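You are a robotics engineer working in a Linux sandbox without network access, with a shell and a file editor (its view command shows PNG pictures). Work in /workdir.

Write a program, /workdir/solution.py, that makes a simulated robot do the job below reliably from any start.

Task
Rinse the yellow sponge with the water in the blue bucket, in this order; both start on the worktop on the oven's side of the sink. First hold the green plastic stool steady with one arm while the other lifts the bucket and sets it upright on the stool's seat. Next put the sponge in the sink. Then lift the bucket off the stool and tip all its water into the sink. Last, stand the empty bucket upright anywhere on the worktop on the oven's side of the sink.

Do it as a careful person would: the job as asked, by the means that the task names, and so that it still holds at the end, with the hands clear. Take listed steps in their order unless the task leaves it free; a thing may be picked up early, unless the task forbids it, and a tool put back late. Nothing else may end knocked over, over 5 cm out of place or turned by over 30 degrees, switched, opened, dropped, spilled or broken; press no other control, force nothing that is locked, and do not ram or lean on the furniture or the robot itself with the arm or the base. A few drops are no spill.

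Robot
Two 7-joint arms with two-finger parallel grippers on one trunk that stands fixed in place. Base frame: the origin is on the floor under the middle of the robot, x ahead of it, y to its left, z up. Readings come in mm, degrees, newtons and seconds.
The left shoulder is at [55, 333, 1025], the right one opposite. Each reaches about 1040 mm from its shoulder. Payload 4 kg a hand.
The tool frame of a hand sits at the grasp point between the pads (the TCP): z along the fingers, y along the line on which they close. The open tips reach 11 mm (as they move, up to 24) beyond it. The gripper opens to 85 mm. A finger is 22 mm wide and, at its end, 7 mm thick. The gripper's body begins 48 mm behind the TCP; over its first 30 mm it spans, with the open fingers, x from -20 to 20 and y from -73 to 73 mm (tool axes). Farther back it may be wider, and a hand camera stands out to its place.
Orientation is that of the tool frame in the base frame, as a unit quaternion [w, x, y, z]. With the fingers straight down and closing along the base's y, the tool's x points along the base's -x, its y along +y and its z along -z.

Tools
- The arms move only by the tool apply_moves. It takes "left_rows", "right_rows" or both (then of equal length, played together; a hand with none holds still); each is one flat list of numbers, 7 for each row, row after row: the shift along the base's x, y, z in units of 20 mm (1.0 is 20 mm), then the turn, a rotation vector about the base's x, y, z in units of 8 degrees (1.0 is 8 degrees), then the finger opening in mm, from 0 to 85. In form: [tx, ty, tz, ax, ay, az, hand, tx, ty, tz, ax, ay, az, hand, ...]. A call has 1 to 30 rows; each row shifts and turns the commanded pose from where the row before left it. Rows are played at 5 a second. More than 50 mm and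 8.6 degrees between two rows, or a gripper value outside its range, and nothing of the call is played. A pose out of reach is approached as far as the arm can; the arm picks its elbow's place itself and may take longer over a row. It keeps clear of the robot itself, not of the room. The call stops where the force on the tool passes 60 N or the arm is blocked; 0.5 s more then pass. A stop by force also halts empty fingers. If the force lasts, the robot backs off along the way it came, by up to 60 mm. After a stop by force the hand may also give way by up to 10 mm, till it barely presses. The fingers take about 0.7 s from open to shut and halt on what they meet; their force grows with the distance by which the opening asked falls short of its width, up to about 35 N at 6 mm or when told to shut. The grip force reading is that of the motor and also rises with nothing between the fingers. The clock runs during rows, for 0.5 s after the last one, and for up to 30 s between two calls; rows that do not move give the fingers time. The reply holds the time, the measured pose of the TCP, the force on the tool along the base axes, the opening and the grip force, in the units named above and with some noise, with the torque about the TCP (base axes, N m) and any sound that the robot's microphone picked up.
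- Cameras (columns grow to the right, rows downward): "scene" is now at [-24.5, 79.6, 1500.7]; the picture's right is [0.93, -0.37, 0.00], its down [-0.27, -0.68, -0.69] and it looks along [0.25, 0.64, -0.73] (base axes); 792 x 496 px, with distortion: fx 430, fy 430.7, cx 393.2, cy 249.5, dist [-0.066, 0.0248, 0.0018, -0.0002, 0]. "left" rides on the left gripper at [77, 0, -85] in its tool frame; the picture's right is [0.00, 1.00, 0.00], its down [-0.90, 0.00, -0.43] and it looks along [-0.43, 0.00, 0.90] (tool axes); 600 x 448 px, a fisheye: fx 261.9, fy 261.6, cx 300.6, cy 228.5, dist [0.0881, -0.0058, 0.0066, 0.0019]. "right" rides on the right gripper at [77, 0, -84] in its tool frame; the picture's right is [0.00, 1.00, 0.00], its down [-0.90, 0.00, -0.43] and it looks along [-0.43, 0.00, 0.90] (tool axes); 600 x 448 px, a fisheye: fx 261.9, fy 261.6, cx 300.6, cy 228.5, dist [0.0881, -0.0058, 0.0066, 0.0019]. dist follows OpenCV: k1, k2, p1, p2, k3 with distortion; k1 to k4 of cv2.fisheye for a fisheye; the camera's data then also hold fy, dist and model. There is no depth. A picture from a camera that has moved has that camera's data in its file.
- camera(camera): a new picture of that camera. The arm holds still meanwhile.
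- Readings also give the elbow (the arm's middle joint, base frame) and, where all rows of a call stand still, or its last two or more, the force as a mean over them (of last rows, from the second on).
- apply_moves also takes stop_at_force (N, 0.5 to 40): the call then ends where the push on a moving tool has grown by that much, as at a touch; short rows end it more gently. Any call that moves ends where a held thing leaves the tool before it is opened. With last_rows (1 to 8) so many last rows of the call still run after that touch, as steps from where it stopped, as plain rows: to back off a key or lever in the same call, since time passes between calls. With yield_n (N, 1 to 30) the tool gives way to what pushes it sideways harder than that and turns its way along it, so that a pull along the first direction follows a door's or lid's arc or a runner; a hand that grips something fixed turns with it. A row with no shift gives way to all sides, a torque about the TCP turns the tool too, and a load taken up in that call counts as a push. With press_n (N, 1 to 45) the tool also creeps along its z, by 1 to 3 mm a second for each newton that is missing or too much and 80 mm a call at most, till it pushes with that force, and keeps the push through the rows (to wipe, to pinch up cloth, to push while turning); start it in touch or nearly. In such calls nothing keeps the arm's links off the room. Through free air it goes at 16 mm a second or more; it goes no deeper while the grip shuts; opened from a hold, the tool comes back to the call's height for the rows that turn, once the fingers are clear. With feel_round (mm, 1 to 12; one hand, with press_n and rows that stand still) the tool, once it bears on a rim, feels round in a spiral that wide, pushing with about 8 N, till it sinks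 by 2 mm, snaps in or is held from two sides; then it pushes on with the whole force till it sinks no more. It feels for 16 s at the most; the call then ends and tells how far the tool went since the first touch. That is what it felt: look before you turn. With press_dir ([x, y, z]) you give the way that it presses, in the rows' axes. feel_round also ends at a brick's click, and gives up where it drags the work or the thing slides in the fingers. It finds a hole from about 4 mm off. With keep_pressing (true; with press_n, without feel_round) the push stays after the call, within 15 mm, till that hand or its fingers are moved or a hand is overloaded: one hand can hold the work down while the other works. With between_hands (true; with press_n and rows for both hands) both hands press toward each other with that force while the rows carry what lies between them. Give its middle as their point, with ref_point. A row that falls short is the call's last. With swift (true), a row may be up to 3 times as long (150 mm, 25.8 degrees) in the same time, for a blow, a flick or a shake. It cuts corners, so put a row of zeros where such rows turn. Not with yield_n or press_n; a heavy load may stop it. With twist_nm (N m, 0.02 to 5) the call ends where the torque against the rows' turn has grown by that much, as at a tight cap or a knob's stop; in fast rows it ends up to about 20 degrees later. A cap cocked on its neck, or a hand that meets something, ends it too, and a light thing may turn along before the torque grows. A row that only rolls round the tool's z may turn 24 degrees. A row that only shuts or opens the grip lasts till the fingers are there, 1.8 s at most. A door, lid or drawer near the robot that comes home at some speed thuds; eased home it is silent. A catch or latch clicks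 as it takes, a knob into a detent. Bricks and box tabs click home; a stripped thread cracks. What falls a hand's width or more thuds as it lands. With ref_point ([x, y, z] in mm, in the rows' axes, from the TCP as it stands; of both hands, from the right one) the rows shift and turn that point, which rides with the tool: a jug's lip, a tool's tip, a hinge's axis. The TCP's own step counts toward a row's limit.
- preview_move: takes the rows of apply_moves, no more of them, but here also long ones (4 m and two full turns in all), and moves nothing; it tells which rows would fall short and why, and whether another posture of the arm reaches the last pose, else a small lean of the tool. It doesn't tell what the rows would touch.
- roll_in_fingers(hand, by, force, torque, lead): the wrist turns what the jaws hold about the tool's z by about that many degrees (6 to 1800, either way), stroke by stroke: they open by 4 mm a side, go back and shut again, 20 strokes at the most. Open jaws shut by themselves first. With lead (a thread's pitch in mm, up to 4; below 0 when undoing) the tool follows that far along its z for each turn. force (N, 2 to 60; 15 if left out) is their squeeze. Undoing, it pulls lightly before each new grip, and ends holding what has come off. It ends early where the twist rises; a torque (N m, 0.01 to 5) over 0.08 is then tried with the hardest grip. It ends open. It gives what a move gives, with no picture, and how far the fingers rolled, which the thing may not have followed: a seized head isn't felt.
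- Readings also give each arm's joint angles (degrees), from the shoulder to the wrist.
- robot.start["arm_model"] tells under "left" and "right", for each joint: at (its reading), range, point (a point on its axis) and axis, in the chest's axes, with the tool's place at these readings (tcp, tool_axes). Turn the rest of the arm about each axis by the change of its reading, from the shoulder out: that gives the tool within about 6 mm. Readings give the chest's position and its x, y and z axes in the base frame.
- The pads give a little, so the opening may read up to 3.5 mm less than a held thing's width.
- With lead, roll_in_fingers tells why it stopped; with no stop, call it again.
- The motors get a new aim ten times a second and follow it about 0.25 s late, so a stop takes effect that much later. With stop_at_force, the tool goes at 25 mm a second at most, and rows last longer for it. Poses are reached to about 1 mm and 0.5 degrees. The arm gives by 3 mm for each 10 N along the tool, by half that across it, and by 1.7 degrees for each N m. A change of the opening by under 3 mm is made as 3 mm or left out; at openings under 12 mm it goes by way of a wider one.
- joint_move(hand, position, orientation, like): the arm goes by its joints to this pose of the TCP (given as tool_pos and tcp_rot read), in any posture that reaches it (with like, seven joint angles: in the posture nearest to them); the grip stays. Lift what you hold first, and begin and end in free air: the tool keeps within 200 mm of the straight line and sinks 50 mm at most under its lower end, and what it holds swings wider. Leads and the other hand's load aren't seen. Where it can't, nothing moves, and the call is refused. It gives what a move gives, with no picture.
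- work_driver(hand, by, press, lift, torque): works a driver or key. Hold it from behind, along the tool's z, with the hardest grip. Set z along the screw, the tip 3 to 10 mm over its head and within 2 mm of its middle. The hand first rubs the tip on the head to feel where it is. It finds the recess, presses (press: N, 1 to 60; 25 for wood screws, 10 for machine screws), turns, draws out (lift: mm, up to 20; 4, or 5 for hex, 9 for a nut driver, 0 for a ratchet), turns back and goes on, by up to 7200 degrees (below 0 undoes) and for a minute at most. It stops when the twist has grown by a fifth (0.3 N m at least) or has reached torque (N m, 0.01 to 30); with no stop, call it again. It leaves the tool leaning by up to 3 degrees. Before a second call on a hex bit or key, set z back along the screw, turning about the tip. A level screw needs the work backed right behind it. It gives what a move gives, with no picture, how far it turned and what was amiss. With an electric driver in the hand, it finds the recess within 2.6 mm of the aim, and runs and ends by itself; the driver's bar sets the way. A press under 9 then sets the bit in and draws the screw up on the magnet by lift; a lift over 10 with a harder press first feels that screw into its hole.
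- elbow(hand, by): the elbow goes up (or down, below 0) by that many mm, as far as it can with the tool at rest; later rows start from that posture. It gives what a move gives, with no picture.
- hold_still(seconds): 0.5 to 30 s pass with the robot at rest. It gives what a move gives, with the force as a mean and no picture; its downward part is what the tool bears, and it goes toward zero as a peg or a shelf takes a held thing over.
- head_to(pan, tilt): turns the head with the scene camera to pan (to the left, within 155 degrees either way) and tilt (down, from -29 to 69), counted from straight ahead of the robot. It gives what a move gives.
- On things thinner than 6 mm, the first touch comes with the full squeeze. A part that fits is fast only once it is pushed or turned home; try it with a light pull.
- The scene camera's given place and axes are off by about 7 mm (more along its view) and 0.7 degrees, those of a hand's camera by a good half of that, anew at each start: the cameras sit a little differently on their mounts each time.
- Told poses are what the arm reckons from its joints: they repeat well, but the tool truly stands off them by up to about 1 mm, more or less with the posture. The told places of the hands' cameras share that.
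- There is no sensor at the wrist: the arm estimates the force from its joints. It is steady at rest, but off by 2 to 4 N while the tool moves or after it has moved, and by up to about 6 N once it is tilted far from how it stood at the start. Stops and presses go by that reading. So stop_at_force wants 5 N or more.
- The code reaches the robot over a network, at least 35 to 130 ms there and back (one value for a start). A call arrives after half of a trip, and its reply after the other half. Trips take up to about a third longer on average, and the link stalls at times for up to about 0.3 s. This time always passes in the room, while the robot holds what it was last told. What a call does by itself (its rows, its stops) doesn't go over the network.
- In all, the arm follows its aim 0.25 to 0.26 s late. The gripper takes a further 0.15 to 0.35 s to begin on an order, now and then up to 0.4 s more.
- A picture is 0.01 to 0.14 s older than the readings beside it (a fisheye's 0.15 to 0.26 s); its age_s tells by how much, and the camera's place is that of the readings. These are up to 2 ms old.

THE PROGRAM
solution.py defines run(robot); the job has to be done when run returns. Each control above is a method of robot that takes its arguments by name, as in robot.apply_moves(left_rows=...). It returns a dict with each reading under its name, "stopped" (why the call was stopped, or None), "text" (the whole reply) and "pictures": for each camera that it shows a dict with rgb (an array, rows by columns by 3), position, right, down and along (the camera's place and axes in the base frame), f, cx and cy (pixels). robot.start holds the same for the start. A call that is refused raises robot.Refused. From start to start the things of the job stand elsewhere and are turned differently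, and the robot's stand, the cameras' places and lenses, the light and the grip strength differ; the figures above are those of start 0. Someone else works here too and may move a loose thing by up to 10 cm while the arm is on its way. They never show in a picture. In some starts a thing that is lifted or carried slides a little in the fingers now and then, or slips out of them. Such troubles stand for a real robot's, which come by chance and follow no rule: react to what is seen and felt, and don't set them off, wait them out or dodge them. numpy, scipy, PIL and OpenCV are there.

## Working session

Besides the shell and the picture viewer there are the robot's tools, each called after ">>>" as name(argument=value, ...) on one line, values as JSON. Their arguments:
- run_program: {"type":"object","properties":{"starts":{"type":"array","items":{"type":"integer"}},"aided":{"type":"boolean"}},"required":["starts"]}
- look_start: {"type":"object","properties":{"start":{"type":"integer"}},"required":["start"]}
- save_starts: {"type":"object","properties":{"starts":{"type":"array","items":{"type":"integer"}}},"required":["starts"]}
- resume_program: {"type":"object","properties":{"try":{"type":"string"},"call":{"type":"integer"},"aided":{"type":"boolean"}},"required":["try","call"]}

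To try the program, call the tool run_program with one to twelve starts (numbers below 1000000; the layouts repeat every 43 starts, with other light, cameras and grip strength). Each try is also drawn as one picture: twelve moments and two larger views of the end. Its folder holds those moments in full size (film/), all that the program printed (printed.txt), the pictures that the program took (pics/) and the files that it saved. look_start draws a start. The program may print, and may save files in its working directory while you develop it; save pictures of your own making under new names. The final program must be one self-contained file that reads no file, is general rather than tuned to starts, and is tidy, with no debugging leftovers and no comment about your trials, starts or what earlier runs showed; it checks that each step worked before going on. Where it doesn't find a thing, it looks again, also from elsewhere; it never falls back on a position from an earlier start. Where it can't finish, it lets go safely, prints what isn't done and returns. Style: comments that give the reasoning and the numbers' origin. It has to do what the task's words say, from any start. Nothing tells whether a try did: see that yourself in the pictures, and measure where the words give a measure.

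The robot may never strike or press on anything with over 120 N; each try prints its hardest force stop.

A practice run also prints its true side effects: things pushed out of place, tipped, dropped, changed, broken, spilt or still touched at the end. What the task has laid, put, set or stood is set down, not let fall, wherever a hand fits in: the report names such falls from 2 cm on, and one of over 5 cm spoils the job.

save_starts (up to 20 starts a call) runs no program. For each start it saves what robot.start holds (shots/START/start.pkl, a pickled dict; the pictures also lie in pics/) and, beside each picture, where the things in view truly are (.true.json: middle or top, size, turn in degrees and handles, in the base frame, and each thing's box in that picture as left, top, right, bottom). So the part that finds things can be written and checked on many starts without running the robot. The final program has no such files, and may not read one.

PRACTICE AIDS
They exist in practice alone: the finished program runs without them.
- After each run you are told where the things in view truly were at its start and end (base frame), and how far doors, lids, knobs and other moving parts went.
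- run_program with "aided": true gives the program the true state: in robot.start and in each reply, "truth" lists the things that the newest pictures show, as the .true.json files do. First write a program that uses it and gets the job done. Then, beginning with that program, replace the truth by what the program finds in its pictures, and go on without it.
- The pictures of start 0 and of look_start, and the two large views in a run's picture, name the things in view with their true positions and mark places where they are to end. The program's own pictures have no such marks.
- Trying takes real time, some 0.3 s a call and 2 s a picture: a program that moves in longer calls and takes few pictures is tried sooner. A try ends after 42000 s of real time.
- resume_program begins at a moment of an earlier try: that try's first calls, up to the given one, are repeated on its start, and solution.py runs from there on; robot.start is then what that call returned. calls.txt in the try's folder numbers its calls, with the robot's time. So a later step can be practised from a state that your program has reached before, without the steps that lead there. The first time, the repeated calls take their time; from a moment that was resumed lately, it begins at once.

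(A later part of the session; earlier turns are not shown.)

```bash
cd /workdir && cat src/30_search.py src/50_body.py src/65_eyes.py
```

```text
# ----------------------------------------------------------------------------
# Searching: strokes (short runs of tool poses) and routes (ways between them).
# ----------------------------------------------------------------------------
PLENTY = 40.0       # mm of room that covers the errors of sight (15) and of the spheres (10) well
RANDOM = np.random.default_rng(0)
LEVERS = np.array([800, 800, 500, 550, 300, 350, 200.0])    # mm that the hand sweeps for a radian of each joint

Stroke = namedtuple("Stroke", "score room q p R")


def between(x, low, high):
    return low + (high - low) * x


def either(x):
    return np.where(x < 0.5, -1.0, 1.0)


def sweep(a, b):
    """About how far the arm moves between two postures, in mm."""
    return length((a - b) * LEVERS)


def find_strokes(shape, dims, movers, wrist_flip=None, samples=1500, rounds=3, plenty=PLENTY):
    """The best unlike strokes of a family, best first, by a shrinking random search.

    shape maps rows of dims numbers in 0..1 to (positions, axes, cost), with a pose for each
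    mover. Four more numbers choose the posture. The score is the room, up to plenty, less the cost.
    """
    arm = movers[0].arm

    def evaluate(x, floor):
        p, R, cost = shape(x[:, :dims])
        swivel = between(x[:, -4:-3], -2.2, 2.2) + between(x[:, -3:-2], -0.3, 0.3) * np.linspace(0, 1, len(movers))
        flip = either(x[:, -1:]) if wrist_flip is None else wrist_flip
        q = arm.solve(p, R, swivel, either(x[:, -2:-1]), flip)
        # Reach to spare leaves room for corrections; a jump between poses betrays a singularity.
        spare = UPPER_ARM + FOREARM - length(p - HAND * R[..., 2] - arm.shoulder).max(1)
        jump = np.abs(np.diff(q, axis=1)).max((1, 2), initial=0)
        room = np.minimum(joint_room(q).min(1), 50 * DEG - jump) * Mover.MM_PER_RADIAN
        room = np.minimum(np.minimum(room, 3 * spare), plenty)
        cost = cost + 2 * np.abs(swivel[:, 0]) + 3 * np.abs(swivel[:, -1] - swivel[:, 0])
        alive = np.argsort(cost - room)[:len(x) // 3]
        for k, mover in enumerate(movers):
            alive = alive[(room - cost)[alive] > floor]
            room[alive] = np.minimum(room[alive], mover.room(q[alive, k]))
        return [a[alive] for a in (x, room - cost, room, q, p, R)]

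    pool = evaluate(RANDOM.random((samples, dims + 4)), -150)
    for k in range(rounds + 1):
        best = unlike(pool[3][:, 0], pool[1], 12)
        pool = [a[best] for a in pool]
        if k == rounds or not best or pool[1][0] < -120 * 0.6 ** k:
            break
        parents = pool[0][RANDOM.integers(len(best), size=samples // 4)]
        x = np.clip(parents + RANDOM.normal(size=parents.shape) * max(0.05 * 0.6 ** k, 0.004), 0, 1)
        pool = [np.concatenate(pair) for pair in zip(pool, evaluate(x, pool[1][-1] - 1))]
    return [Stroke(*row) for row in zip(*pool[1:]) if row[1] > 0]


def unlike(postures, scores, count):
    """Indices of the best postures that lie well apart."""
    left, chosen = np.argsort(-scores), []
    while len(left) and len(chosen) < count:
        chosen.append(left[0])
        left = left[sweep(postures[left], postures[left[0]]) > 300]
    return chosen


class Router:
    """Ways in joint space between two postures: two random trees, then short cuts."""
    STEP, GRAIN = 260.0, 22.0       # mm of sweep: a tree's edge, and the spacing of the checks

    def __init__(self, mover, start, goal, need):
        self.mover, self.ends, self.need = mover, np.array([start, goal]), need
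        self.end_rooms = mover.rooms(self.ends)

    def passes(self, q):
        """Close to a cramped end, less room will do."""
        eased = self.end_rooms - 3 + 0.04 * np.maximum(sweep(q[..., None, :], self.ends) - 60, 0)[..., None]
        return (self.mover.rooms(q) >= np.minimum(self.need, eased.min(-2))).all(-1)

    def clear(self, a, b):
        steps = int(np.max(sweep(a, b)) / self.GRAIN) + 2
        return self.passes(np.linspace(a, b, steps)[1:]).all(0)

    def find(self, rounds):
        if self.clear(*self.ends):
            return list(self.ends)
        trees = [(end[None], np.array([-1])) for end in self.ends]
        for k in range(2 * rounds):
            (nodes, parents), others = trees[k % 2], trees[1 - k % 2][0]
            aims = np.concatenate([others[-4:], self._samples(nodes, 20)])
            nearest = sweep(aims[:, None], nodes).argmin(1)
            a = nodes[nearest]
            part = np.minimum(1, self.STEP * RANDOM.uniform(0.3, 1, len(a)) / np.maximum(sweep(a, aims), 1))
            b = self.mover.levelled(a + (aims - a) * part[:, None])
            good = np.flatnonzero((sweep(a, b) < 1.5 * self.STEP) & self.passes(b))
            if len(good):
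                good = good[self.clear(a[good], b[good])]
            if not len(good):
                continue
            trees[k % 2] = np.concatenate([nodes, b[good]]), np.r_[parents, nearest[good]]
            gaps = sweep(b[good, None], others)
            mine, theirs = np.unravel_index(gaps.argmin(), gaps.shape)
            bridge = self._bridge(b[good[mine]], others[theirs])
            if bridge is not None:
                path = self._branch(trees[k % 2], len(nodes) + mine)[::-1] + bridge
                path += self._branch(trees[1 - k % 2], theirs)
                return self._shortened(path[::-1] if k % 2 else path)
        return None

    def _samples(self, nodes, count):
        """A third each: anywhere, about the straight way, and about the tree."""
        n = count // 3
        anywhere = RANDOM.uniform(Q_LOW, Q_HIGH, (n, 7))
        along = between(RANDOM.random((n, 1)), *self.ends) + RANDOM.normal(0, 0.6, (n, 7))
        about = nodes[RANDOM.integers(len(nodes), size=n)] + RANDOM.normal(0, 0.3, (n, 7))
        return np.concatenate([anywhere, along, about])

    def _bridge(self, a, b):
        """The postures between a and b on a straight, levelled way, or None if it is blocked."""
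        way = np.linspace(a, b, int(sweep(a, b) / self.STEP) + 2)
        if len(way) > 2:
            way[1:-1] = self.mover.levelled(way[1:-1])
        if sweep(way[1:], way[:-1]).max() < 2 * self.STEP and self.passes(way).all() \
                and self.clear(way[:-1], way[1:]).all():
            return list(way[1:-1])
        return None

    @staticmethod
    def _branch(tree, index):
        path = []
        while index >= 0:
            path.append(tree[0][index])
            index = tree[1][index]
        return path

    def _shortened(self, path):
        for _ in range(40):
            i, j = np.sort(RANDOM.choice(len(path), 2, replace=False))
            bridge = self._bridge(path[i], path[j]) if j > i + 1 else None
            if bridge is not None:
                path = path[:i + 1] + bridge + path[j:]
        kept = [0]
        while kept[-1] < len(path) - 1:
            i = kept[-1]
            kept.append(next(j for j in range(len(path) - 1, i, -1) if j == i + 1 or self.clear(path[i], path[j])))
        return [path[i] for i in kept]


# The rooms (see Mover.rooms) that a route should leave, from ample to scant. A load needs more than
# the arm, as it may hang 10 degrees otherwise than reckoned.
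NEEDS = [(35, 70, 35), (28, 45, 28), (18, 25, 18), (8, 12, 8)]


def find_route(mover, start, goal, needs=NEEDS[:3], known=None, rounds=50):
    """Postures from start to goal with as much of the needed room as can be had, or None.

    known: the postures of a route found earlier from close by.
    """
    if known is not None:
        path = np.array([start, *known[1:]])
        if Router(mover, start, goal, NEEDS[2]).clear(path[:-1], path[1:]).all():
            return list(path)
    for need in needs:
        path = Router(mover, start, goal, need).find(rounds)
        if path:
            return path
    return None


# ----------------------------------------------------------------------------
# Moving the robot.
# ----------------------------------------------------------------------------
class Hitch(Exception):
    """A step did not work."""


class Body:
    """The robot's controls in terms of poses and postures; keeps the scene's arms up to date."""

    def __init__(self, robot):
        self.robot, self.readings = robot, {}
        self.scene = Scene({}, {name: 85 for name in ARMS})
        self._note(robot.start)

    def _note(self, reply):
        self.readings.update(reply)
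        for name in ARMS:
            self.scene.q[name] = np.array(self.readings[name + "_joint angles"]) * DEG
        return reply

    def call(self, control, **arguments):
        return self._note(getattr(self.robot, control)(**arguments))

    def pose(self, arm):
        w, x, y, z = self.readings[arm.name + "_tcp_rot"]
        return np.array(self.readings[arm.name + "_tool_pos"]), Rotation.from_quat([x, y, z, w]).as_matrix()

    def width(self, arm):
        return self.readings[arm.name + "_width"]

    def weight(self, arm, seconds=0.6):
        """What the hand bears, in N; below zero if it presses down."""
        return -self.call("hold_still", seconds=seconds)[arm.name + "_ft_force"][2]

    def rows(self, arm, rows, **options):
        flat = [float(value) for row in rows for value in (*row, self.scene.opening[arm.name])]
        return self.call("apply_moves", **{arm.name + "_rows": flat}, **options)

    def grip(self, arm, opening):
        """Open or shut the jaws; gives the width at which they come to rest."""
        if opening != self.scene.opening[arm.name]:
            self.scene.opening[arm.name] = opening
            self.rows(arm, np.zeros((3, 6)))
        return self.width(arm)

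    # --- Straight moves ---
    def glide(self, arm, positions, axes, pace=1.0, guard=None):
        """Straight lines through tool poses, at pace times 75 mm or 15 degrees a second.

        Tells whether the way was free; a push that grows by guard newtons ends it.
        """
        p, R = self.pose(arm)
        rows, options = [], {"stop_at_force": guard} if guard else {}
        for next_p, next_R in zip(positions, axes):
            step = np.r_[(next_p - p) / 20, Rotation.from_matrix(next_R @ R.T).as_rotvec() / (8 * DEG)]
            count = int(max(length(step[:3]) / 0.75, length(step[3:]) / 0.375) / pace) + 1
            rows += [step / count] * count
            p, R = next_p, next_R
        return not any(self.rows(arm, rows[k:k + 30], **options)["stopped"] for k in range(0, len(rows), 30))

    def is_at(self, arm, p, R):
        """Within what the arm gives under the bucket or in a firm touch."""
        now_p, now_R = self.pose(arm)
        return length(now_p - p) < 15 and Rotation.from_matrix(now_R @ R.T).magnitude() < 6 * DEG

    def reach(self, arm, stroke, stage, shift=0.0, **options):
        """Glide to a stage of a stroke; tells whether the way was free.

        The robot picks the elbow's place itself and may run into a joint's end. Then the arm
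        goes the rest of the way by its joints, in the planned posture.
        """
        p, R = stroke.p[stage] + shift, stroke.R[stage]
        for _ in range(2):
            if not self.glide(arm, [p], [R], **options):
                return False
            if self.is_at(arm, p, R):
                return True
        q = arm.like(stroke.q[stage], p, R)
        if sweep(q, self.scene.q[arm.name]) < 900:
            self.move_joints(arm, q)
        if not self.is_at(arm, p, R):
            raise Hitch(f"the {arm.name} arm fell short")
        return True

    # --- Moves by the joints ---
    def swing(self, arm, q):
        """Tells whether the way was free."""
        p, R = arm.pose(q)
        try:
            return not self.call("joint_move", hand=arm.name, position=p.tolist(), like=(q / DEG).tolist(),
                                 orientation=np.roll(Rotation.from_matrix(R).as_quat(), 1).tolist())["stopped"]
        except self.robot.Refused:      # its own planner found no way, so the tool is led along this one
            return self.glide(arm, *arm.pose(np.linspace(self.scene.q[arm.name], q, 8)[1:]))

    def move_joints(self, arm, q):
        """Go straight to a posture; tells whether the robot settled close to it. If stopped, it backs off."""
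        start = self.scene.q[arm.name]
        if sweep(start, q) > 5 and not self.swing(arm, q):
            stop = self.scene.q[arm.name]
            self.swing(arm, between(min(1, 150 / max(sweep(start, stop), 1)), stop, start))
            raise Hitch(f"the {arm.name} arm was stopped on its way")
        elbows = arm.links(np.array([self.scene.q[arm.name], q]))[3]
        return length(elbows[0] - elbows[1]) < 30 and sweep(self.scene.q[arm.name], q) < 400

    def _legs(self, arm, start, goal):
        """Cut a way where joint_move would leave it: that allows 200 mm of bulge and 50 of sag."""
        way = arm.pose(np.linspace(start, goal, 15))[0]
        bulge = length(way - np.linspace(way[0], way[-1], 15)).max()
        if bulge < 140 and way[:, 2].min() > min(way[0, 2], way[-1, 2]) - 30:
            return [goal]
        middle = (start + goal) / 2
        return self._legs(arm, start, middle) + self._legs(arm, middle, goal)

    def travel(self, mover, goal, known=None):
        """Find a route to the posture and take it; tells whether it arrived.

        Where the robot settles on another elbow than asked, the rest of the way is checked anew.
        """
        arm = mover.arm
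        for _ in range(5):
            path = find_route(mover, self.scene.q[arm.name], goal, NEEDS, known)
            if path is None:
                break
            stops = [q for a, b in zip(path, path[1:]) for q in self._legs(arm, a, b)]
            while stops and self.move_joints(arm, stops[0]):
                del stops[0]
            if self.is_at(arm, *arm.pose(goal)) and sweep(self.scene.q[arm.name], goal) < 600:
                return True
            known = stops if len(stops) > 1 else None
        return False

    def travel_empty(self, arm, goal):
        return self.travel(Mover(self.scene, arm, self.scene.opening[arm.name]), goal)

    def make_way(self, arm, reserved=None):
        """Take an empty arm well clear of everything, and of the reserved spheres."""
        scene = replace(self.scene, reserved=reserved)
        if Mover(scene, arm, scene.opening[arm.name]).room(scene.q[arm.name]) < PLENTY + 5:
            any(self.travel_empty(arm, q) for q in resting_postures(scene, arm))

    def face(self, point):
        """Turn the head to a point; its camera sits about 1500 mm up, on the mast."""
        x, y, z = point - np.array([-50, 0, 1500])
        pan, tilt = np.arctan2(y, x) / DEG, np.arctan2(-z, np.hypot(x, y)) / DEG
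        self.call("head_to", pan=float(np.clip(pan, -150, 150)), tilt=float(np.clip(tilt, -25, 68)))


# --- Keeping track of the things -------------------------------------------------
class Eyes:
    """Takes pictures and writes what they show into the scene."""

    def __init__(self, body):
        self.body, self.scene = body, body.scene
        pictures = body.robot.start["pictures"]
        self.casts = {camera: colour_cast(picture["rgb"]) for camera, picture in pictures.items()}
        self.shapes = {name: kind.shapes[0] for name, kind in KINDS.items()}
        self.views = [self._view(camera, picture) for camera, picture in pictures.items()]

    def _view(self, camera, picture):
        return View(picture, self.casts[camera], self.scene.robot_spheres())

    def take(self, camera):
        self.body.call("hold_still", seconds=0.5)       # a picture is up to 0.26 s older than its place
        return self._view(camera, self.body.call("camera", camera=camera)["pictures"][camera])

    def survey(self):
        """Find the kitchen, turning the head further round if need be, and what else those pictures show."""
        pan = self.body.readings["head pan, tilt"][0]
        for further in (50, -50, 100, -100, None):
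            kitchen, contrast, sink_contrast = find_kitchen(self.views)
            if contrast > 0.27 and sink_contrast > 0.15:        # the true place gives 0.3 and 0.2 or more
                break
            if further is None:
                raise Hitch("the sink was not found")
            self.body.call("head_to", pan=float(np.clip(pan + further, -150, 150)), tilt=42)
            self.views.append(self.take("scene"))
        self.scene.kitchen = kitchen
        for name in ("bucket", "stool"):
            self.sight(name, self.views) or self.scan(name)

    def sharpen_kitchen(self, view):
        """The hands' cameras are nearer and better placed than the head's, so they have the last word."""
        self.views.append(view)
        kitchen, _, sink_contrast = refine_kitchen([v for v in self.views if v.on_hand], self.scene.kitchen)
        if sink_contrast > 0.2 and kitchen.gap(self.scene.kitchen) < 40:
            self.scene.kitchen = kitchen

    def grounds(self, name):
        """Where a thing can stand, as (height, test for places, points to look at); its last known ground first."""
        kitchen, stool = self.scene.kitchen, self.scene.stool
        if name == "stool":
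            return [(0.0, lambda points: (length(points[:, :2]) < 1200) & (kitchen.to_local(points)[:, 1] < -300),
                     kitchen.to_base([[-300, -560, 0], [150, -560, 0], [-750, -650, 0]]))]
        grounds = [(WORKTOP_Z, within(kitchen, (-900, -350), (-230, 320)), kitchen.to_base([[-480, 30, 0]]))]
        if name == "sponge":
            grounds.append((SINK_FLOOR_Z, within(kitchen, -SINK_HALF, SINK_HALF), [kitchen.origin]))
        elif stool:
            grounds.append((SEAT_Z, within(stool, -2 * SEAT_HALF, 2 * SEAT_HALF), [stool.origin]))
        return sorted(grounds, key=lambda ground: ground[0] != self.scene.height(name))

    def targets(self, name):
        """Points at the height of the thing's top: where it was last seen, then where else it may be."""
        top, known = self.shapes[name].height, getattr(self.scene, name)
        others = [point + (z + top) * UP for z, _, points in self.grounds(name) for point in points]
        return ([known.origin + (self.scene.height(name) + top) * UP] if known else []) + others

    def sight(self, name, views):
        """Note a thing's place from the nearest view that surely shows it; tells whether there was one."""
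        kind, known = KINDS[name], getattr(self.scene, name)
        for z, allowed, _ in self.grounds(name):
            fits = [fit for view in views if (fit := sure_fit(view, kind, z, allowed, known))]
            if fits:
                fit = min(fits, key=lambda fit: length(fit.view.position - fit.place.origin - z * UP))
                self.scene.put(name, like_turned(fit.place, known, kind.period), z)
                self.shapes[name] = fit.shape
                self.scene.sponge_size = self.shapes["sponge"].box
                return True
        return False

    def scan(self, name):
        """Look for a thing with the head."""
        for target in self.targets(name):
            self.body.face(target)
            if self.sight(name, [self.take("scene")]):
                return True
        return False

    def look_closely(self, name, target, arms, earlier=(), reserved=None):
        """A picture of the target from above by one of these arms, from another side than the earlier ones."""
        for arm in arms:
            for q in viewpoints(replace(self.scene, reserved=reserved), arm, name, target)[:6]:
                p, R = arm.pose(q)
                if all(length(p + R @ CAMERA_PLACE - view.position) > 120 for view in earlier) \
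                        and self.body.travel_empty(arm, q):
                    return self.take(arm.name)
        return None

    def measure(self, name):
        """Find a thing and measure its place from close by; of the bucket, also the way its bail lies."""
        views, misses, spouts = [], 0, []
        if getattr(self.scene, name) is None:
            self.scan(name)
        while misses < 4 and len(views) < 7:
            targets = self.targets(name)
            target = targets[max(misses - 1, 0) % len(targets)]
            view = self.look_closely(name, target, nearest_arms(target), views)
            views += [view] if view else []
            if not (view and self.sight(name, [view])):
                if spouts:      # the place is measured; this view was only to settle the heading
                    return
                misses += 1
                self.scan(name)
                continue
            found = self.targets(name)[0]
            if length(found - target) > 130:        # it lay at the picture's edge, where the errors are larger
                continue
            if self.scene.height(name) == WORKTOP_Z:
                self.sharpen_kitchen(view)
                # Where it stands, and 40 mm round it, nothing else does.
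                edge = self.scene.kitchen.to_local(found)[0] - min(self.shapes[name].size, BASE_RADIUS) - 40
                self.scene.bare_from = min(self.scene.bare_from, edge)
            if name != "bucket":
                return
            spouts.append(spout_evidence(view, found - BUCKET_HEIGHT * UP))
            heading, lead = likeliest_heading(sum(spouts))
            self.scene.bucket = Place(*found[:2], heading)
            if lead > 2.5 or len(spouts) == 3:      # a spout in plain view leads by 3.5 or more
                return
        raise Hitch(f"the {name} was not found")

    def recheck(self, name, view):
        """The thing's place in a view taken just before the hand takes hold, or None.

        That close only a part of it shows, which is enough to tell whether it has moved.
        """
        kind, known = KINDS[name], getattr(self.scene, name)
        z, allowed, _ = self.grounds(name)[0]
        fit = find_standing(view, kind, self.shapes[name], z, allowed, known)
        if fit is None or fit.seen < 0.4 * kind.sure_edge or fit.stray > 0.3:
            return None
        return like_turned(fit.place, known, kind.period)

    def sponge_share(self, arm):
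        """How much of the hand's picture the sponge fills."""
        return np.mean(KINDS["sponge"].colour(self.take(arm.name)) > 0)


def like_turned(place, known, period):
    """Of the headings in which a thing looks the same, take that nearest to the known one."""
    if known is None:
        return place
    return Place(*place.origin[:2], known.yaw + (wrap(place.yaw - known.yaw, period) if period else 0))
```

```bash
cd /workdir && cat src/60_sight.py; cat dbg.py
```

```text
# ----------------------------------------------------------------------------
# Seeing.
# ----------------------------------------------------------------------------
def colour_cast(rgb):
    """The colour of grey things in a picture. Walls, floor, worktop and arms are grey and fill most of it."""
    logs = np.log(rgb[::4, ::4].reshape(-1, 3) + 1.0)
    logs = logs[(logs.min(1) > np.log(50)) & (logs.max(1) < np.log(245))]
    tints = logs - logs.mean(1, keepdims=True)
    cast = np.median(tints, 0)
    for _ in range(3):
        gaps = length(tints - cast)
        cast = tints[gaps <= np.percentile(gaps, 40)].mean(0)
    return np.exp(cast)


class View:
    """A picture with its camera's geometry, its colours freed of the cast."""

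    def __init__(self, picture, cast, robot_spheres):
        self.position = np.array(picture["position"], float)
        self.axes = np.array([picture["right"], picture["down"], picture["along"]], float)
        self.focal = np.array([picture["f"], picture["fy"]], float)
        self.centre = np.array([picture["cx"], picture["cy"]], float)
        self.size = np.array(picture["rgb"].shape[1::-1])
        # Both lenses as a table from the angle off the axis to the radius in the picture; the
        # head camera's tangential distortion, about a pixel, is left out.
        k, self.on_hand = picture["dist"], picture["model"] == "fisheye"
        if self.on_hand:
            self.angles = t = np.linspace(0, 75 * DEG, 300)
            self.radii = t * (1 + k[0] * t ** 2 + k[1] * t ** 4 + k[2] * t ** 6 + k[3] * t ** 8)
        else:
            self.angles = np.linspace(0, 52 * DEG, 300)
            t = np.tan(self.angles)
            self.radii = t * (1 + k[0] * t ** 2 + k[1] * t ** 4 + k[4] * t ** 6)
        # The 6 added keeps the grain of dark pixels from passing for colour.
        smooth = cv2.GaussianBlur(np.float32(picture["rgb"] / cast), (0, 0), 0.8)
        red, green, blue = np.moveaxis(np.log(smooth + 6), -1, 0)
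        self.light = (red + green + blue) / 3
        self.blueness, self.greenness = blue - (red + green) / 2, green - red
        self.usable = ~self._covered(robot_spheres)

    def _covered(self, spheres):
        """The pixels that show the robot itself, or the black corners of a fisheye."""
        rays = self.rays(np.moveaxis(np.mgrid[1:self.size[1]:4, 1:self.size[0]:4][::-1], 0, -1))
        to_centres = spheres[:, :3] - self.position
        ratio = (spheres[:, 3] + 6) / length(to_centres)
        apart = ratio < 0.9     # leaves out the spheres round the camera itself
        covered = (rays @ unit(to_centres[apart]).T > np.sqrt(1 - ratio[apart] ** 2)).any(-1)
        covered |= rays @ self.axes[2] < np.cos(64 * DEG)
        return cv2.resize(np.uint8(covered), tuple(self.size), interpolation=cv2.INTER_NEAREST) > 0

    def project(self, points):
        """Pixels of points; those outside the lens's field land far off the picture."""
        c = (points - self.position) @ self.axes.T
        off_axis = np.arctan2(length(c[..., :2]), c[..., 2])
        radius = np.interp(off_axis, self.angles, self.radii, right=20)
        return unit(c[..., :2]) * radius[..., None] * self.focal + self.centre

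    def rays(self, pixels):
        xy = (pixels - self.centre) / self.focal
        off_axis = np.interp(length(xy), self.radii, self.angles)[..., None]
        return np.concatenate([unit(xy) * np.sin(off_axis), np.cos(off_axis)], -1) @ self.axes

    def sample(self, image, points):
        """The image's values at points of the room; NaN where they are hidden or out of the picture."""
        pixels = self.project(points)
        where = [pixels[..., 1], pixels[..., 0]]
        shown = ndimage.map_coordinates(self.usable, where, order=0)
        return np.where(shown, ndimage.map_coordinates(image, where, order=1), np.nan)

    def on_plane(self, pixels, z):
        rays = self.rays(pixels)
        return self.position + rays * ((z - self.position[2]) / np.minimum(rays[..., 2:], -1e-3))

    def blue(self):
        """The bucket reads 0.3 to 1.2 here, everything grey about 0."""
        return self.blueness - 0.28

    def leafy(self, least):
        """Green or yellow: the stool reads 0.2 to 0.5, the sponge 0.35 and more, the beige doors 0.

        Dark things take on a tint from their neighbours, so more is asked of them.
        """
        return 2.5 * self.greenness - self.blueness - 4 * np.maximum(self.blueness, 0) - least - 2 / np.exp(self.light)


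# --- Fitting a shape to the outline of a patch of colour -------------------------
class Shape:
    """A thing as upright, tapered blocks.

    Rows of (bottom, top, half length, half width and corner radius at the bottom, flare per mm up,
    rounding of the edges).
    """

    def __init__(self, *rows):
        self.low, self.high, self.half_x, self.half_y, self.corner, self.flare, self.rounding = np.float32(rows).T
        self.height, self.size = float(self.high.max()), float(self.half_x.max())
        self.box = (2 * self.size, 2 * float(self.half_y.max()), self.height)

    def gaps(self, origins, rays, reach):
        """The signed distance from each block to its own point on each ray. All in the thing's frame."""
        x, y, z = (origins[..., k, None] + reach * rays[..., k, None] for k in range(3))
        x, y = np.abs(x) - self.half_x + self.corner, np.abs(y) - self.half_y + self.corner
        out = np.hypot(np.maximum(x, 0), np.maximum(y, 0)) + np.minimum(np.maximum(x, y), 0)
        out += self.rounding - self.corner - self.flare * (z - self.low)
        up = np.maximum(self.low - z, z - self.high) + self.rounding
        return np.hypot(np.maximum(out, 0), np.maximum(up, 0)) + np.minimum(np.maximum(out, up), 0) - self.rounding

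    def closest(self, origins, rays, halvings=8):
        """How far along the rays they come closest to each block, or are deepest in it; by bisection."""
        origins, rays = np.float32(origins), np.float32(rays)
        step = np.hypot(1.5 * self.size, self.height / 2).item()
        reach = np.sum((np.float32(self.height / 2 * UP) - origins) * rays, -1, keepdims=True)
        for _ in range(halvings):
            step /= 2
            reach = np.maximum(reach + step * np.sign(self.gaps(origins, rays, reach - 1)
                                                      - self.gaps(origins, rays, reach + 1)), 1)
        return reach


BUCKET_SHAPE = Shape((0, 255, 100, 100, 100, 0.125, 6), (248, BUCKET_HEIGHT, *[RIM_RADIUS] * 3, 0, 2))
STOOL_SHAPE = Shape((0, 418, 178, 178, 14, -0.092, 3), (412, SEAT_Z, SEAT_HALF, SEAT_HALF, 20, 0, 10))
SPONGE_SHAPES = [Shape((0, height, long / 2, wide / 2, 9, 0, 2)) for long, wide, height in SPONGE_SIZES]


class Outline:
    """Rays through the edge of some patches in a picture, each with a second ray a pixel further out."""

    def __init__(self, view, patches, most=700):
        inside = np.uint8(patches)
        field = cv2.GaussianBlur(np.float32(inside), (0, 0), 2)
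        rows, columns = np.nonzero(inside > cv2.erode(inside, cv2.getStructuringElement(cv2.MORPH_CROSS, (3, 3))))
        pixels = np.c_[columns, rows].astype(float)
        outward = -unit(np.stack([g[rows, columns] for g in np.gradient(field)[::-1]], -1))
        # An edge against the picture's border or the black gripper is no edge of the thing.
        beyond = np.round(pixels + 4 * outward).astype(int)
        real = ((beyond >= 0) & (beyond < view.size)).all(1)
        real[real] = view.light[beyond[real, 1], beyond[real, 0]] > np.log(26)
        self.view, self.stride = view, int(real.sum()) // most + 1
        self.rays = view.rays(np.stack([pixels, pixels + outward])[:, real][:, ::self.stride])

    def misses(self, shape, base, axes, every=1, reach=None):
        """For stacks of poses: by how much the rays miss the shape, whether their edge faces as
        its own would, and how far away that is."""
        origins = np.float32(apply(inverse(axes), self.view.position - base)[..., None, :])
        on, outside = (np.float32(rays[::every] @ axes) for rays in self.rays)
        if reach is None:
            reach = shape.closest(origins, on, 8 if every == 1 else 6)
        miss = shape.gaps(origins, on, reach).min(-1)
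        slope = (shape.gaps(origins, outside, reach).min(-1) - miss) * self.view.focal[0] / reach[..., 0]
        return miss, slope > 0.3, reach


Fit = namedtuple("Fit", "place seen stray firmness view shape swell")


def fit_outline(outline, shape, z, guesses, turnable, expected):
    """The place (x, y, heading) at which the shape, standing at height z, has the outline's edge as its own.

    Edges where something hides the thing lie inside it and drop out as outliers; those outside
    keep some pull. The fit tells how much edge it saw (mm), which share strayed outside, and how
    much edge fixes its worst-known direction.
    """
    def misses(x, **options):
        return outline.misses(shape, vec(x[..., 0], x[..., 1], z), rot_z(x[..., 2]), **options)

    spread, scores = 0.25 * shape.size, []
    for part in np.array_split(guesses, len(guesses) // 100 + 1):
        miss, facing, _ = misses(part, every=len(outline.rays[0]) // 120 + 1)
        scores.append((np.maximum(1 - (miss / spread) ** 2, 0) * facing - 0.5 * (miss > spread)).sum(1))
    # Where the outline leaves a choice, the thing most likely has not moved.
    scores = np.concatenate(scores) - (0.03 * length(guesses[:, :2] - expected.origin[:2]) if expected else 0)
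    steps = np.diag([1, 1, 1 / shape.size])[:3 if turnable else 2]      # each moves the edge by about a millimetre
    # A camera that is off along its view shows the thing some per cent too large or small: that is the swell.
    prior = np.diag([0.03] * len(steps) + [0.02 * len(outline.rays[0])])
    fits = []
    for x in guesses[np.argsort(-scores)[:3]]:
        swell = 0.0
        for slack in np.geomspace(spread, 2.5 + 0.015 * shape.size, 12):
            miss, facing, reach = misses(x)
            change = np.c_[(misses(x + steps, reach=reach)[0] - miss).T, -np.ones(len(miss))]
            pixel = np.maximum(reach[:, 0], 50) / outline.view.focal[0]
            error = (miss - swell) / (slack + 1.5 * pixel)
            weight = facing * np.where(error > 0, 1 / (1 + error ** 2), np.maximum(1 - error ** 2, 0) ** 2)
            pull = weight * (np.median(pixel) / pixel) ** 2     # near edges suffer least from the camera's errors
            step = np.linalg.solve(change.T @ (pull[:, None] * change) + prior,
                                   change.T @ (pull * (miss - swell)) + prior[-1] * swell)
            x, swell = x - step[:-1] @ steps, np.clip(swell - step[-1], -0.06 * shape.size, 0.06 * shape.size)
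        edge, change = weight * (error < 1) * pixel * outline.stride, change[:, :-1]
        fits.append(Fit(Place(*x), edge.sum(), np.mean((error > 2) & (miss < shape.size)),
                        np.linalg.eigvalsh(change.T @ (edge[:, None] * change))[0], outline.view, shape, swell))
    return max(fits, key=lambda fit: fit.seen * (1 - fit.stray))


def find_standing(view, kind, shape, z, allowed, expected=None):
    """Fit a shape of a kind of thing, standing at height z, to the patches of its colour; None if nothing fits.

    It is sought where allowed(points) holds, and within 120 mm of the expected place.
    """
    colour = kind.colour(view)
    mask = cv2.morphologyEx(np.uint8(colour > 0), cv2.MORPH_OPEN, np.ones((3, 3), np.uint8))
    _, labels, stats, middles = cv2.connectedComponentsWithStats(mask)
    points, pixels = view.on_plane(middles, z + 0.8 * shape.height), stats[:, cv2.CC_STAT_AREA]
    areas = pixels * (length(points - view.position) / view.focal[0]) ** 2
    vivid = np.bincount(labels.ravel(), colour.ravel()) > 0.06 * pixels       # which the background never is
    sizeable = vivid & (areas > 0.03 * shape.size ** 2) & (pixels > 25)
    good, guesses = sizeable & allowed(points), [np.empty((0, 3))]
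    if good.any():
        x, y, _ = points[np.argmax(areas * good)]
        around = np.linspace(-1.3, 1.3, 11) * shape.size
        guesses.append(lattice(x + around, y + around, np.arange(0, kind.period + 0.01, 17 * DEG)))
    if expected:
        origin, rays = expected.to_local(view.position) - z * UP, view.rays(middles) @ expected.axes
        good |= sizeable & (shape.gaps(origin, rays, shape.closest(origin, rays)).min(-1) < 120)
        around = np.linspace(-0.8, 0.8, 9) * shape.size
        guesses.append(lattice(expected.origin[0] + around, expected.origin[1] + around, [expected.yaw]))
    outline = Outline(view, ndimage.binary_fill_holes(good[labels])) if good.any() else None
    if outline is None or len(outline.rays[0]) < 20:
        return None
    fit = fit_outline(outline, shape, z, np.concatenate(guesses), kind.period > 0, expected)
    return fit if allowed(fit.place.origin[None])[0] else None


def within(place, low, high):
    """A test for points in a rectangle of a Place's frame."""
    return lambda points: np.all((place.to_local(points)[:, :2] > low) & (place.to_local(points)[:, :2] < high), 1)


# How to know each thing. shapes: the ways it may lie, the usual one first. period: the turn after which
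# it looks the same. sure_edge: the mm of its outline that make a sighting sure, enough to take in a
# corner or a good part of the rim.
Kind = namedtuple("Kind", "shapes colour period sure_edge")
KINDS = {"bucket": Kind([BUCKET_SHAPE], View.blue, 0, 200),
         "stool": Kind([STOOL_SHAPE], lambda view: view.leafy(0.09), np.pi / 2, 450),
         "sponge": Kind(SPONGE_SHAPES, lambda view: view.leafy(0.2), np.pi, 150)}


def sure_fit(view, kind, z, allowed, expected):
    """The fit of a thing that the view shows beyond doubt, or None. An unusual lie has to fit much better."""
    fits = [find_standing(view, kind, shape, z, allowed, expected) for shape in kind.shapes]
    fits = [fit for fit in fits if fit and fit.stray < 0.15
            and fit.seen > kind.sure_edge and fit.firmness > 0.08 * kind.sure_edge]
    return max(fits, key=lambda fit: fit.seen * (1.3 if fit.shape is kind.shapes[0] else 1), default=None)


# --- Which way the bucket is turned ----------------------------------------------
HEADINGS = np.arange(72) * 5 * DEG


def spout_evidence(view, base):
    """For each heading of the bail: how well the rim's outline fits a spout on the opposite side.

    The spout stands out by 9 mm and fades within 25 degrees either way; the lugs, at right angles, by 3 mm.
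    """
    rays = Outline(view, ndimage.binary_fill_holes(view.blue() > 0), most=4000).rays[0]
    offsets = view.position + rays * (base[2] + BUCKET_HEIGHT - view.position[2]) / rays[:, 2:] - base
    bulge = length(offsets[:, :2]) - RIM_RADIUS
    # Only where the rim itself is the outline, not the wall under it or something in front.
    wall, rim = BUCKET_SHAPE.gaps(view.position - base, rays, BUCKET_SHAPE.closest(view.position - base, rays)).T
    on_rim = (bulge > -9) & (bulge < 18) & (rim < wall)
    bins = np.round(np.arctan2(offsets[on_rim, 1], offsets[on_rim, 0]) / HEADINGS[1]).astype(int) % len(HEADINGS)
    seen = np.unique(bins)
    if len(seen) < 20:
        return np.zeros(len(HEADINGS))
    bulge, angle = np.array([np.median(bulge[on_rim][bins == k]) for k in seen]), HEADINGS[seen]
    from_bail = np.abs(wrap(angle - HEADINGS[:, None])) / DEG
    rest = bulge - np.interp(from_bail, [82, 86, 94, 98, 155, 163, 177], [0, 3, 3, 0, 0, 2, 9])
    # What is left is the camera's error: the rim a little larger, off centre or oval.
    smooth = np.stack([angle * 0 + 1, np.cos(angle), np.sin(angle), 0.3 * np.cos(2 * angle), 0.3 * np.sin(2 * angle)], 1)
    weight = np.ones_like(rest)
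    for _ in range(5):
        normal = np.einsum("hb,bi,bj->hij", weight, smooth, smooth) + 0.3 * np.eye(5)
        error = rest - np.linalg.solve(normal, ((weight * rest) @ smooth)[..., None])[..., 0] @ smooth.T
        weight = 1 / (1 + (error / 2.5) ** 2)
    return weight.sum(1) * unit(view.position - base - BUCKET_HEIGHT * UP)[2] ** 2      # steep views tell most


def likeliest_heading(evidence):
    """The heading with the most evidence, and its lead over any more than 35 degrees from it."""
    evidence = ndimage.gaussian_filter1d(evidence, 1, mode="wrap")
    best = HEADINGS[evidence.argmax()]
    return best, evidence.max() - evidence[np.abs(wrap(HEADINGS - best)) > 35 * DEG].max()


# --- The kitchen -----------------------------------------------------------------
def edge_points(*edges):
    """For edges in the worktop's plane (start, end, way to the lighter side): a point and that way every 20 mm."""
    rows = []
    for start, end, lighter in edges:
        points = np.linspace(start, end, int(length(np.subtract(end, start)) / 20) + 1)
        rows.append(np.stack([vec(*points.T, WORKTOP_Z), np.broadcast_to([*lighter, 0], (len(points), 3))], 1))
    return np.concatenate(rows)


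# The worktop is lighter than the sink's steel flange, and that is lighter than the bowl.
SINK_EDGES = edge_points(
    ((-250, -225), (250, -225), (0, -1)), ((-274, -200), (-274, 260), (-1, 0)), ((274, -200), (274, 260), (1, 0)),
    ((-190, -187), (190, -187), (0, -1)), ((-230, -150), (-230, 150), (-1, 0)), ((230, -150), (230, 150), (1, 0)),
    ((-190, 179), (190, 179), (0, 1)))
# It is also lighter than the wall, the gap to the oven and the doors under its front edge.
KITCHEN_EDGES = np.concatenate([SINK_EDGES, edge_points(
    ((-660, 298), (-290, 298), (0, -1)), ((-963, -300), (-963, 20), (1, 0)), ((-940, -319), (900, -319), (0, 1)))])


def grey_light(view):
    """The picture's lightness without the blue bucket, whose outline would pass for an edge."""
    return np.where(cv2.dilate(view.blue(), np.ones((7, 7), np.uint8)) > 0, np.nan, view.light)


def mean_of_seen(layers):
    """The mean over pictures, leaving out those that do not show a point; 0 if none does."""
    return np.nansum(layers, 0) / np.maximum(np.isfinite(layers).sum(0), 1)


def refine_kitchen(views, kitchen):
    """The kitchen's place where its edges are sharpest, their contrast there, and that of the sink's alone."""
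    lights = [grey_light(view) for view in views]

    def contrasts(x, reach):
        place = Place(x[0], x[1], x[2] / 500)
        offsets = reach * np.array([[0.5, 1], [-0.5, -1]])[..., None, None]
        sides = place.to_base(KITCHEN_EDGES[:, 0] + offsets * KITCHEN_EDGES[:, 1])
        steps = [np.subtract(*view.sample(light, sides)) for view, light in zip(views, lights)]
        return mean_of_seen(np.tanh(np.array(steps) / 0.25)).mean(0)      # clipped, so that no one edge rules

    x = np.r_[kitchen.origin[:2], kitchen.yaw * 500]
    for reach in (18, 7):
        x = minimize(lambda x: -contrasts(x, reach).mean(), x, method="Nelder-Mead", options={
            "initial_simplex": x + np.r_[np.zeros((1, 3)), np.eye(3) * reach], "xatol": 0.5, "fatol": 1}).x
    found = contrasts(x, 12)
    return Place(x[0], x[1], x[2] / 500), found.mean(), found[:len(SINK_EDGES)].mean()


def find_kitchen(views):
    """Slide the kitchen's edges over a floor plan of the pictures at worktop height, at every heading."""
    cell, half = 10, 190
    plan = vec(*np.meshgrid(*[np.arange(-half, half + 1) * cell] * 2), WORKTOP_Z)
    layers = [view.sample(cv2.GaussianBlur(grey_light(view), (0, 0), 1.2), plan) for view in views]
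    slopes = mean_of_seen(np.tanh(np.array([np.gradient(layer)[::-1] for layer in layers]) / 0.08))
    slopes = np.float32([cv2.GaussianBlur(slope, (0, 0), 1.2) for slope in slopes])
    # The robot stands before the worktop, with the sink within its reach.
    robot = lattice(np.arange(-1100, 700, 15), np.arange(-1050, -440, 15))
    points, lighter = np.moveaxis(KITCHEN_EDGES[::2, :, :2], 1, 0)
    candidates = []
    for yaw in np.arange(0, 360, 3) * DEG:
        axes = rot_z(yaw)[:2, :2]
        origins = -robot @ axes.T
        cells = np.round((origins[:, None] + points @ axes.T) / cell).astype(int)
        columns, rows = np.moveaxis(np.clip(cells + half, 0, 2 * half), -1, 0)
        score = (slopes[:, rows, columns] * (lighter @ axes.T).T[:, None]).sum((0, 2))
        candidates.append((score.max(), Place(*origins[score.argmax()], yaw)))
    best = sorted(candidates, key=lambda c: -c[0])[:4]
    return max((refine_kitchen(views, place) for _, place in best), key=lambda found: found[1])


# ---- practice-only logging ----
import time as _time, builtins as _b
_file = open("log.txt", "w", buffering=1)
def print(*a):
    _b.print(*a, file=_file)
    if isinstance(a[0], str) and a[0].startswith(("Hitch", "Done", "Not done", "Letting")): _b.print(*a)
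_T = {}
def _truth(body):
    T = {t["name"]: t for t in body.readings.get("truth") or []}
    _T.update(T); return T
def _fmt(a): return np.round(np.asarray(a, float)).astype(int).tolist()
def _log(body, tag, arm=None):
    r = body.readings; T = _truth(body)
    s = "%6.1f #%d %s" % (r["clock"], getattr(body, "_n", 0), tag)
    if arm: s += " F %s w %.1f q %s" % (r[arm.name + "_ft_force"], r[arm.name + "_width"], _fmt(body.scene.q[arm.name] / DEG))
    if "bucket" in T: s += " | b %s y%d t%d" % (_fmt(T["bucket"]["centre"]), T["bucket"]["yaw"] - 90, T["bucket"]["tilt"])
    if "plastic stool" in T: s += " st %s %d" % (_fmt(T["plastic stool"]["centre"][:2]), T["plastic stool"]["yaw"])
    if "sponge" in T: s += " sp %s" % _fmt(T["sponge"]["centre"])
    print(s)
def _wrap(owner, name, after):
    f = getattr(owner, name) if not isinstance(owner, dict) else owner[name]
    def g(*a, **k):
        t = _time.process_time(); out = f(*a, **k); after(out, _time.process_time() - t, *a, **k); return out
    owner.__setitem__(name, g) if isinstance(owner, dict) else setattr(owner, name, g)
_call = Body.call
def _dbg_call(self, control, **a):
    self._n = getattr(self, "_n", 0) + 1
    try: r = _call(self, control, **a)
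    except Exception as e:
        self._n -= 1; print("      REFUSED", control, str(e)[:150]); raise
    _truth(self)
    odd = [l for l in r["text"].split("\n") if any(w in l for w in ("sound", "hear", "thud", "short", "left the"))]
    if (r["stopped"] and "stop_at_force" not in a) or odd: print("      #%d %s STOPPED %s %s" % (self._n, control, r["stopped"], odd))
    return r
Body.call = _dbg_call
def _err(name, place):
    t = _T.get({"stool": "plastic stool"}.get(name, name))
    if place is None: return "None"
    s = "%s y%d" % (_fmt(place.origin[:2]), place.yaw / DEG)
    if t:
        s += " err %s" % _fmt(place.origin[:2] - t["centre"][:2])
        if name == "bucket": s += " %d" % (wrap(place.yaw - (t["yaw"] - 90) * DEG) / DEG)
        if name == "stool": s += " %d" % (wrap(place.yaw - t["yaw"] * DEG, np.pi / 2) / DEG)
    return s
def _kit(e):
    k = e.scene.kitchen; t = _T.get("sink bowl inside")
    print("   kitchen", _fmt(k.origin[:2]), round(k.yaw / DEG, 1), t and ("err", _fmt(k.origin[:2] - t["top"][:2])))
_wrap(Eyes, "survey", lambda o, t, e: (_kit(e), print("   bucket", _err("bucket", e.scene.bucket), "stool", _err("stool", e.scene.stool))))
_wrap(Eyes, "sharpen_kitchen", lambda o, t, e, v: _kit(e))
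_fs = find_standing
_fits = []
def find_standing(*a):
    global _last
    _last = f = _fs(*a); _fits.append(f); return f
def _lastfit():
    s = " ".join("[h%d seen %d stray %.2f firm %d]" % (f.shape.height, *f[1:4]) for f in _fits if f); _fits.clear(); return s
_wrap(Eyes, "sight", lambda o, t, e, n, v: print("   #%d sight" % getattr(e.body, "_n", 0), n, "hand" if v[-1].on_hand else "head", o, _err(n, getattr(e.scene, n)) if o else _err(n, _last and _last.place), e.scene.height(n), _lastfit()))
_wrap(Eyes, "recheck", lambda o, t, e, n, a: print("   #%d recheck" % e.body._n, n, _err(n, o), _lastfit()))
_wrap(Eyes, "measure", lambda o, t, e, n: _log(e.body, "measured %s %s" % (n, _err(n, getattr(e.scene, n)))))
_wrap(Eyes, "sponge_share", lambda o, t, e, a: _log(e.body, "yellow %.3f" % o, a))
_wrap(globals(), "likeliest_heading", lambda o, t, e: print("   heading %d lead %.1f" % (o[0] / DEG, o[1])))
def _chain(c): return "%s sc %d rooms %s scores %s grip %s" % (c.arm.name, c.score, _fmt([s.room for s in c.strokes]), _fmt([s.score for s in c.strokes]), RIM_GRIPS.index(c.grip) if c.grip in RIM_GRIPS else (round(np.arcsin(-(TOOL_DOWN @ c.grip.axes)[2, 0]) / DEG), _fmt(c.grip.point)))
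_wrap(globals(), "stool_holds", lambda o, t, *a: print("   PLAN hold %.0fs" % t, o and (o[0].arm.name, "press" if o[0].pressing else "leg", round(o[0].stroke.room), "ease %d" % o[0].ease, _chain(o[0].chain))))
_wrap(globals(), "stool_draws", lambda o, t, sc, pl: print("   PLAN draw %.0fs" % t, _fmt(pl.origin - sc.stool.origin), o and (o[0].arm.name, round(o[0].stroke.room))))
_wrap(globals(), "pour_chains", lambda o, t, *a: print("   PLAN pour %.0fs" % t, o and _chain(o[0])))
_wrap(globals(), "sponge_chains", lambda o, t, *a: print("   PLAN sponge %.0fs" % t, o and _chain(o[0])))
_wrap(globals(), "sponge_drags", lambda o, t, *a: print("   PLAN drag %.0fs" % t, o and (o[0].arm.name, round(o[0].stroke.room), _fmt(o[0].stroke.p[2] - o[0].stroke.p[1]))))
_wrap(Body, "reach", lambda o, t, b, arm, s, k, shift=0.0, **kw: _log(b, " reach %d %s %s off %s" % (k, kw.get("guard", ""), "free" if o else "TOUCH", _fmt(b.pose(arm)[0] - s.p[k])), arm))
_wrap(Body, "move_joints", lambda o, t, b, arm, q: o or _log(b, " STRAYED want %s" % _fmt(q / DEG), arm))
def _route(o, t, m, *a, **k):
    if o is None: print("   no route %.0fs" % t)
    elif m.level is not None and len(a) > 2:
        r = m.rooms(np.concatenate([np.linspace(x, y, 12) for x, y in zip(o, o[1:])]))
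        print("   carry route %d stops, rooms min %s ends %s %s %.0fs" % (len(o), _fmt(r.min(0)), _fmt(r[0]), _fmt(r[-1]), t))
_wrap(globals(), "find_route", _route)
_wrap(Body, "weight", lambda o, t, b, arm, *a: _log(b, " weight %.1f" % o, arm))
_grip = Body.grip
def _dbg_grip(self, arm, opening):
    new = opening != self.scene.opening[arm.name]; w = _grip(self, arm, opening)
    if new and opening < 60: _log(self, " grip %d" % opening, arm)
    return w
Body.grip = _dbg_grip
for _n in ("hold_stool", "lift_bucket", "set_bucket_down", "pour", "drag_sponge", "let_go", "draw_stool", "relay_bucket"):
    _wrap(Job, _n, lambda o, t, j, *a, _n=_n: _log(j.body, "== " + _n))

_is_at = Body.is_at
def _dbg_is_at(self, arm, p, R):
    ok = _is_at(self, arm, p, R)
    if not ok:
        P, Q = self.pose(arm)
        _log(self, " NOT AT off %s %.1f deg T %s stopped %s | %s" % (_fmt(P - p), Rotation.from_matrix(Q @ R.T).magnitude() / DEG, self.readings[arm.name + "_torque"], self.readings["stopped"], self.readings["text"].split("\n")[0][:300]), arm)
    return ok
Body.is_at = _dbg_is_at
```

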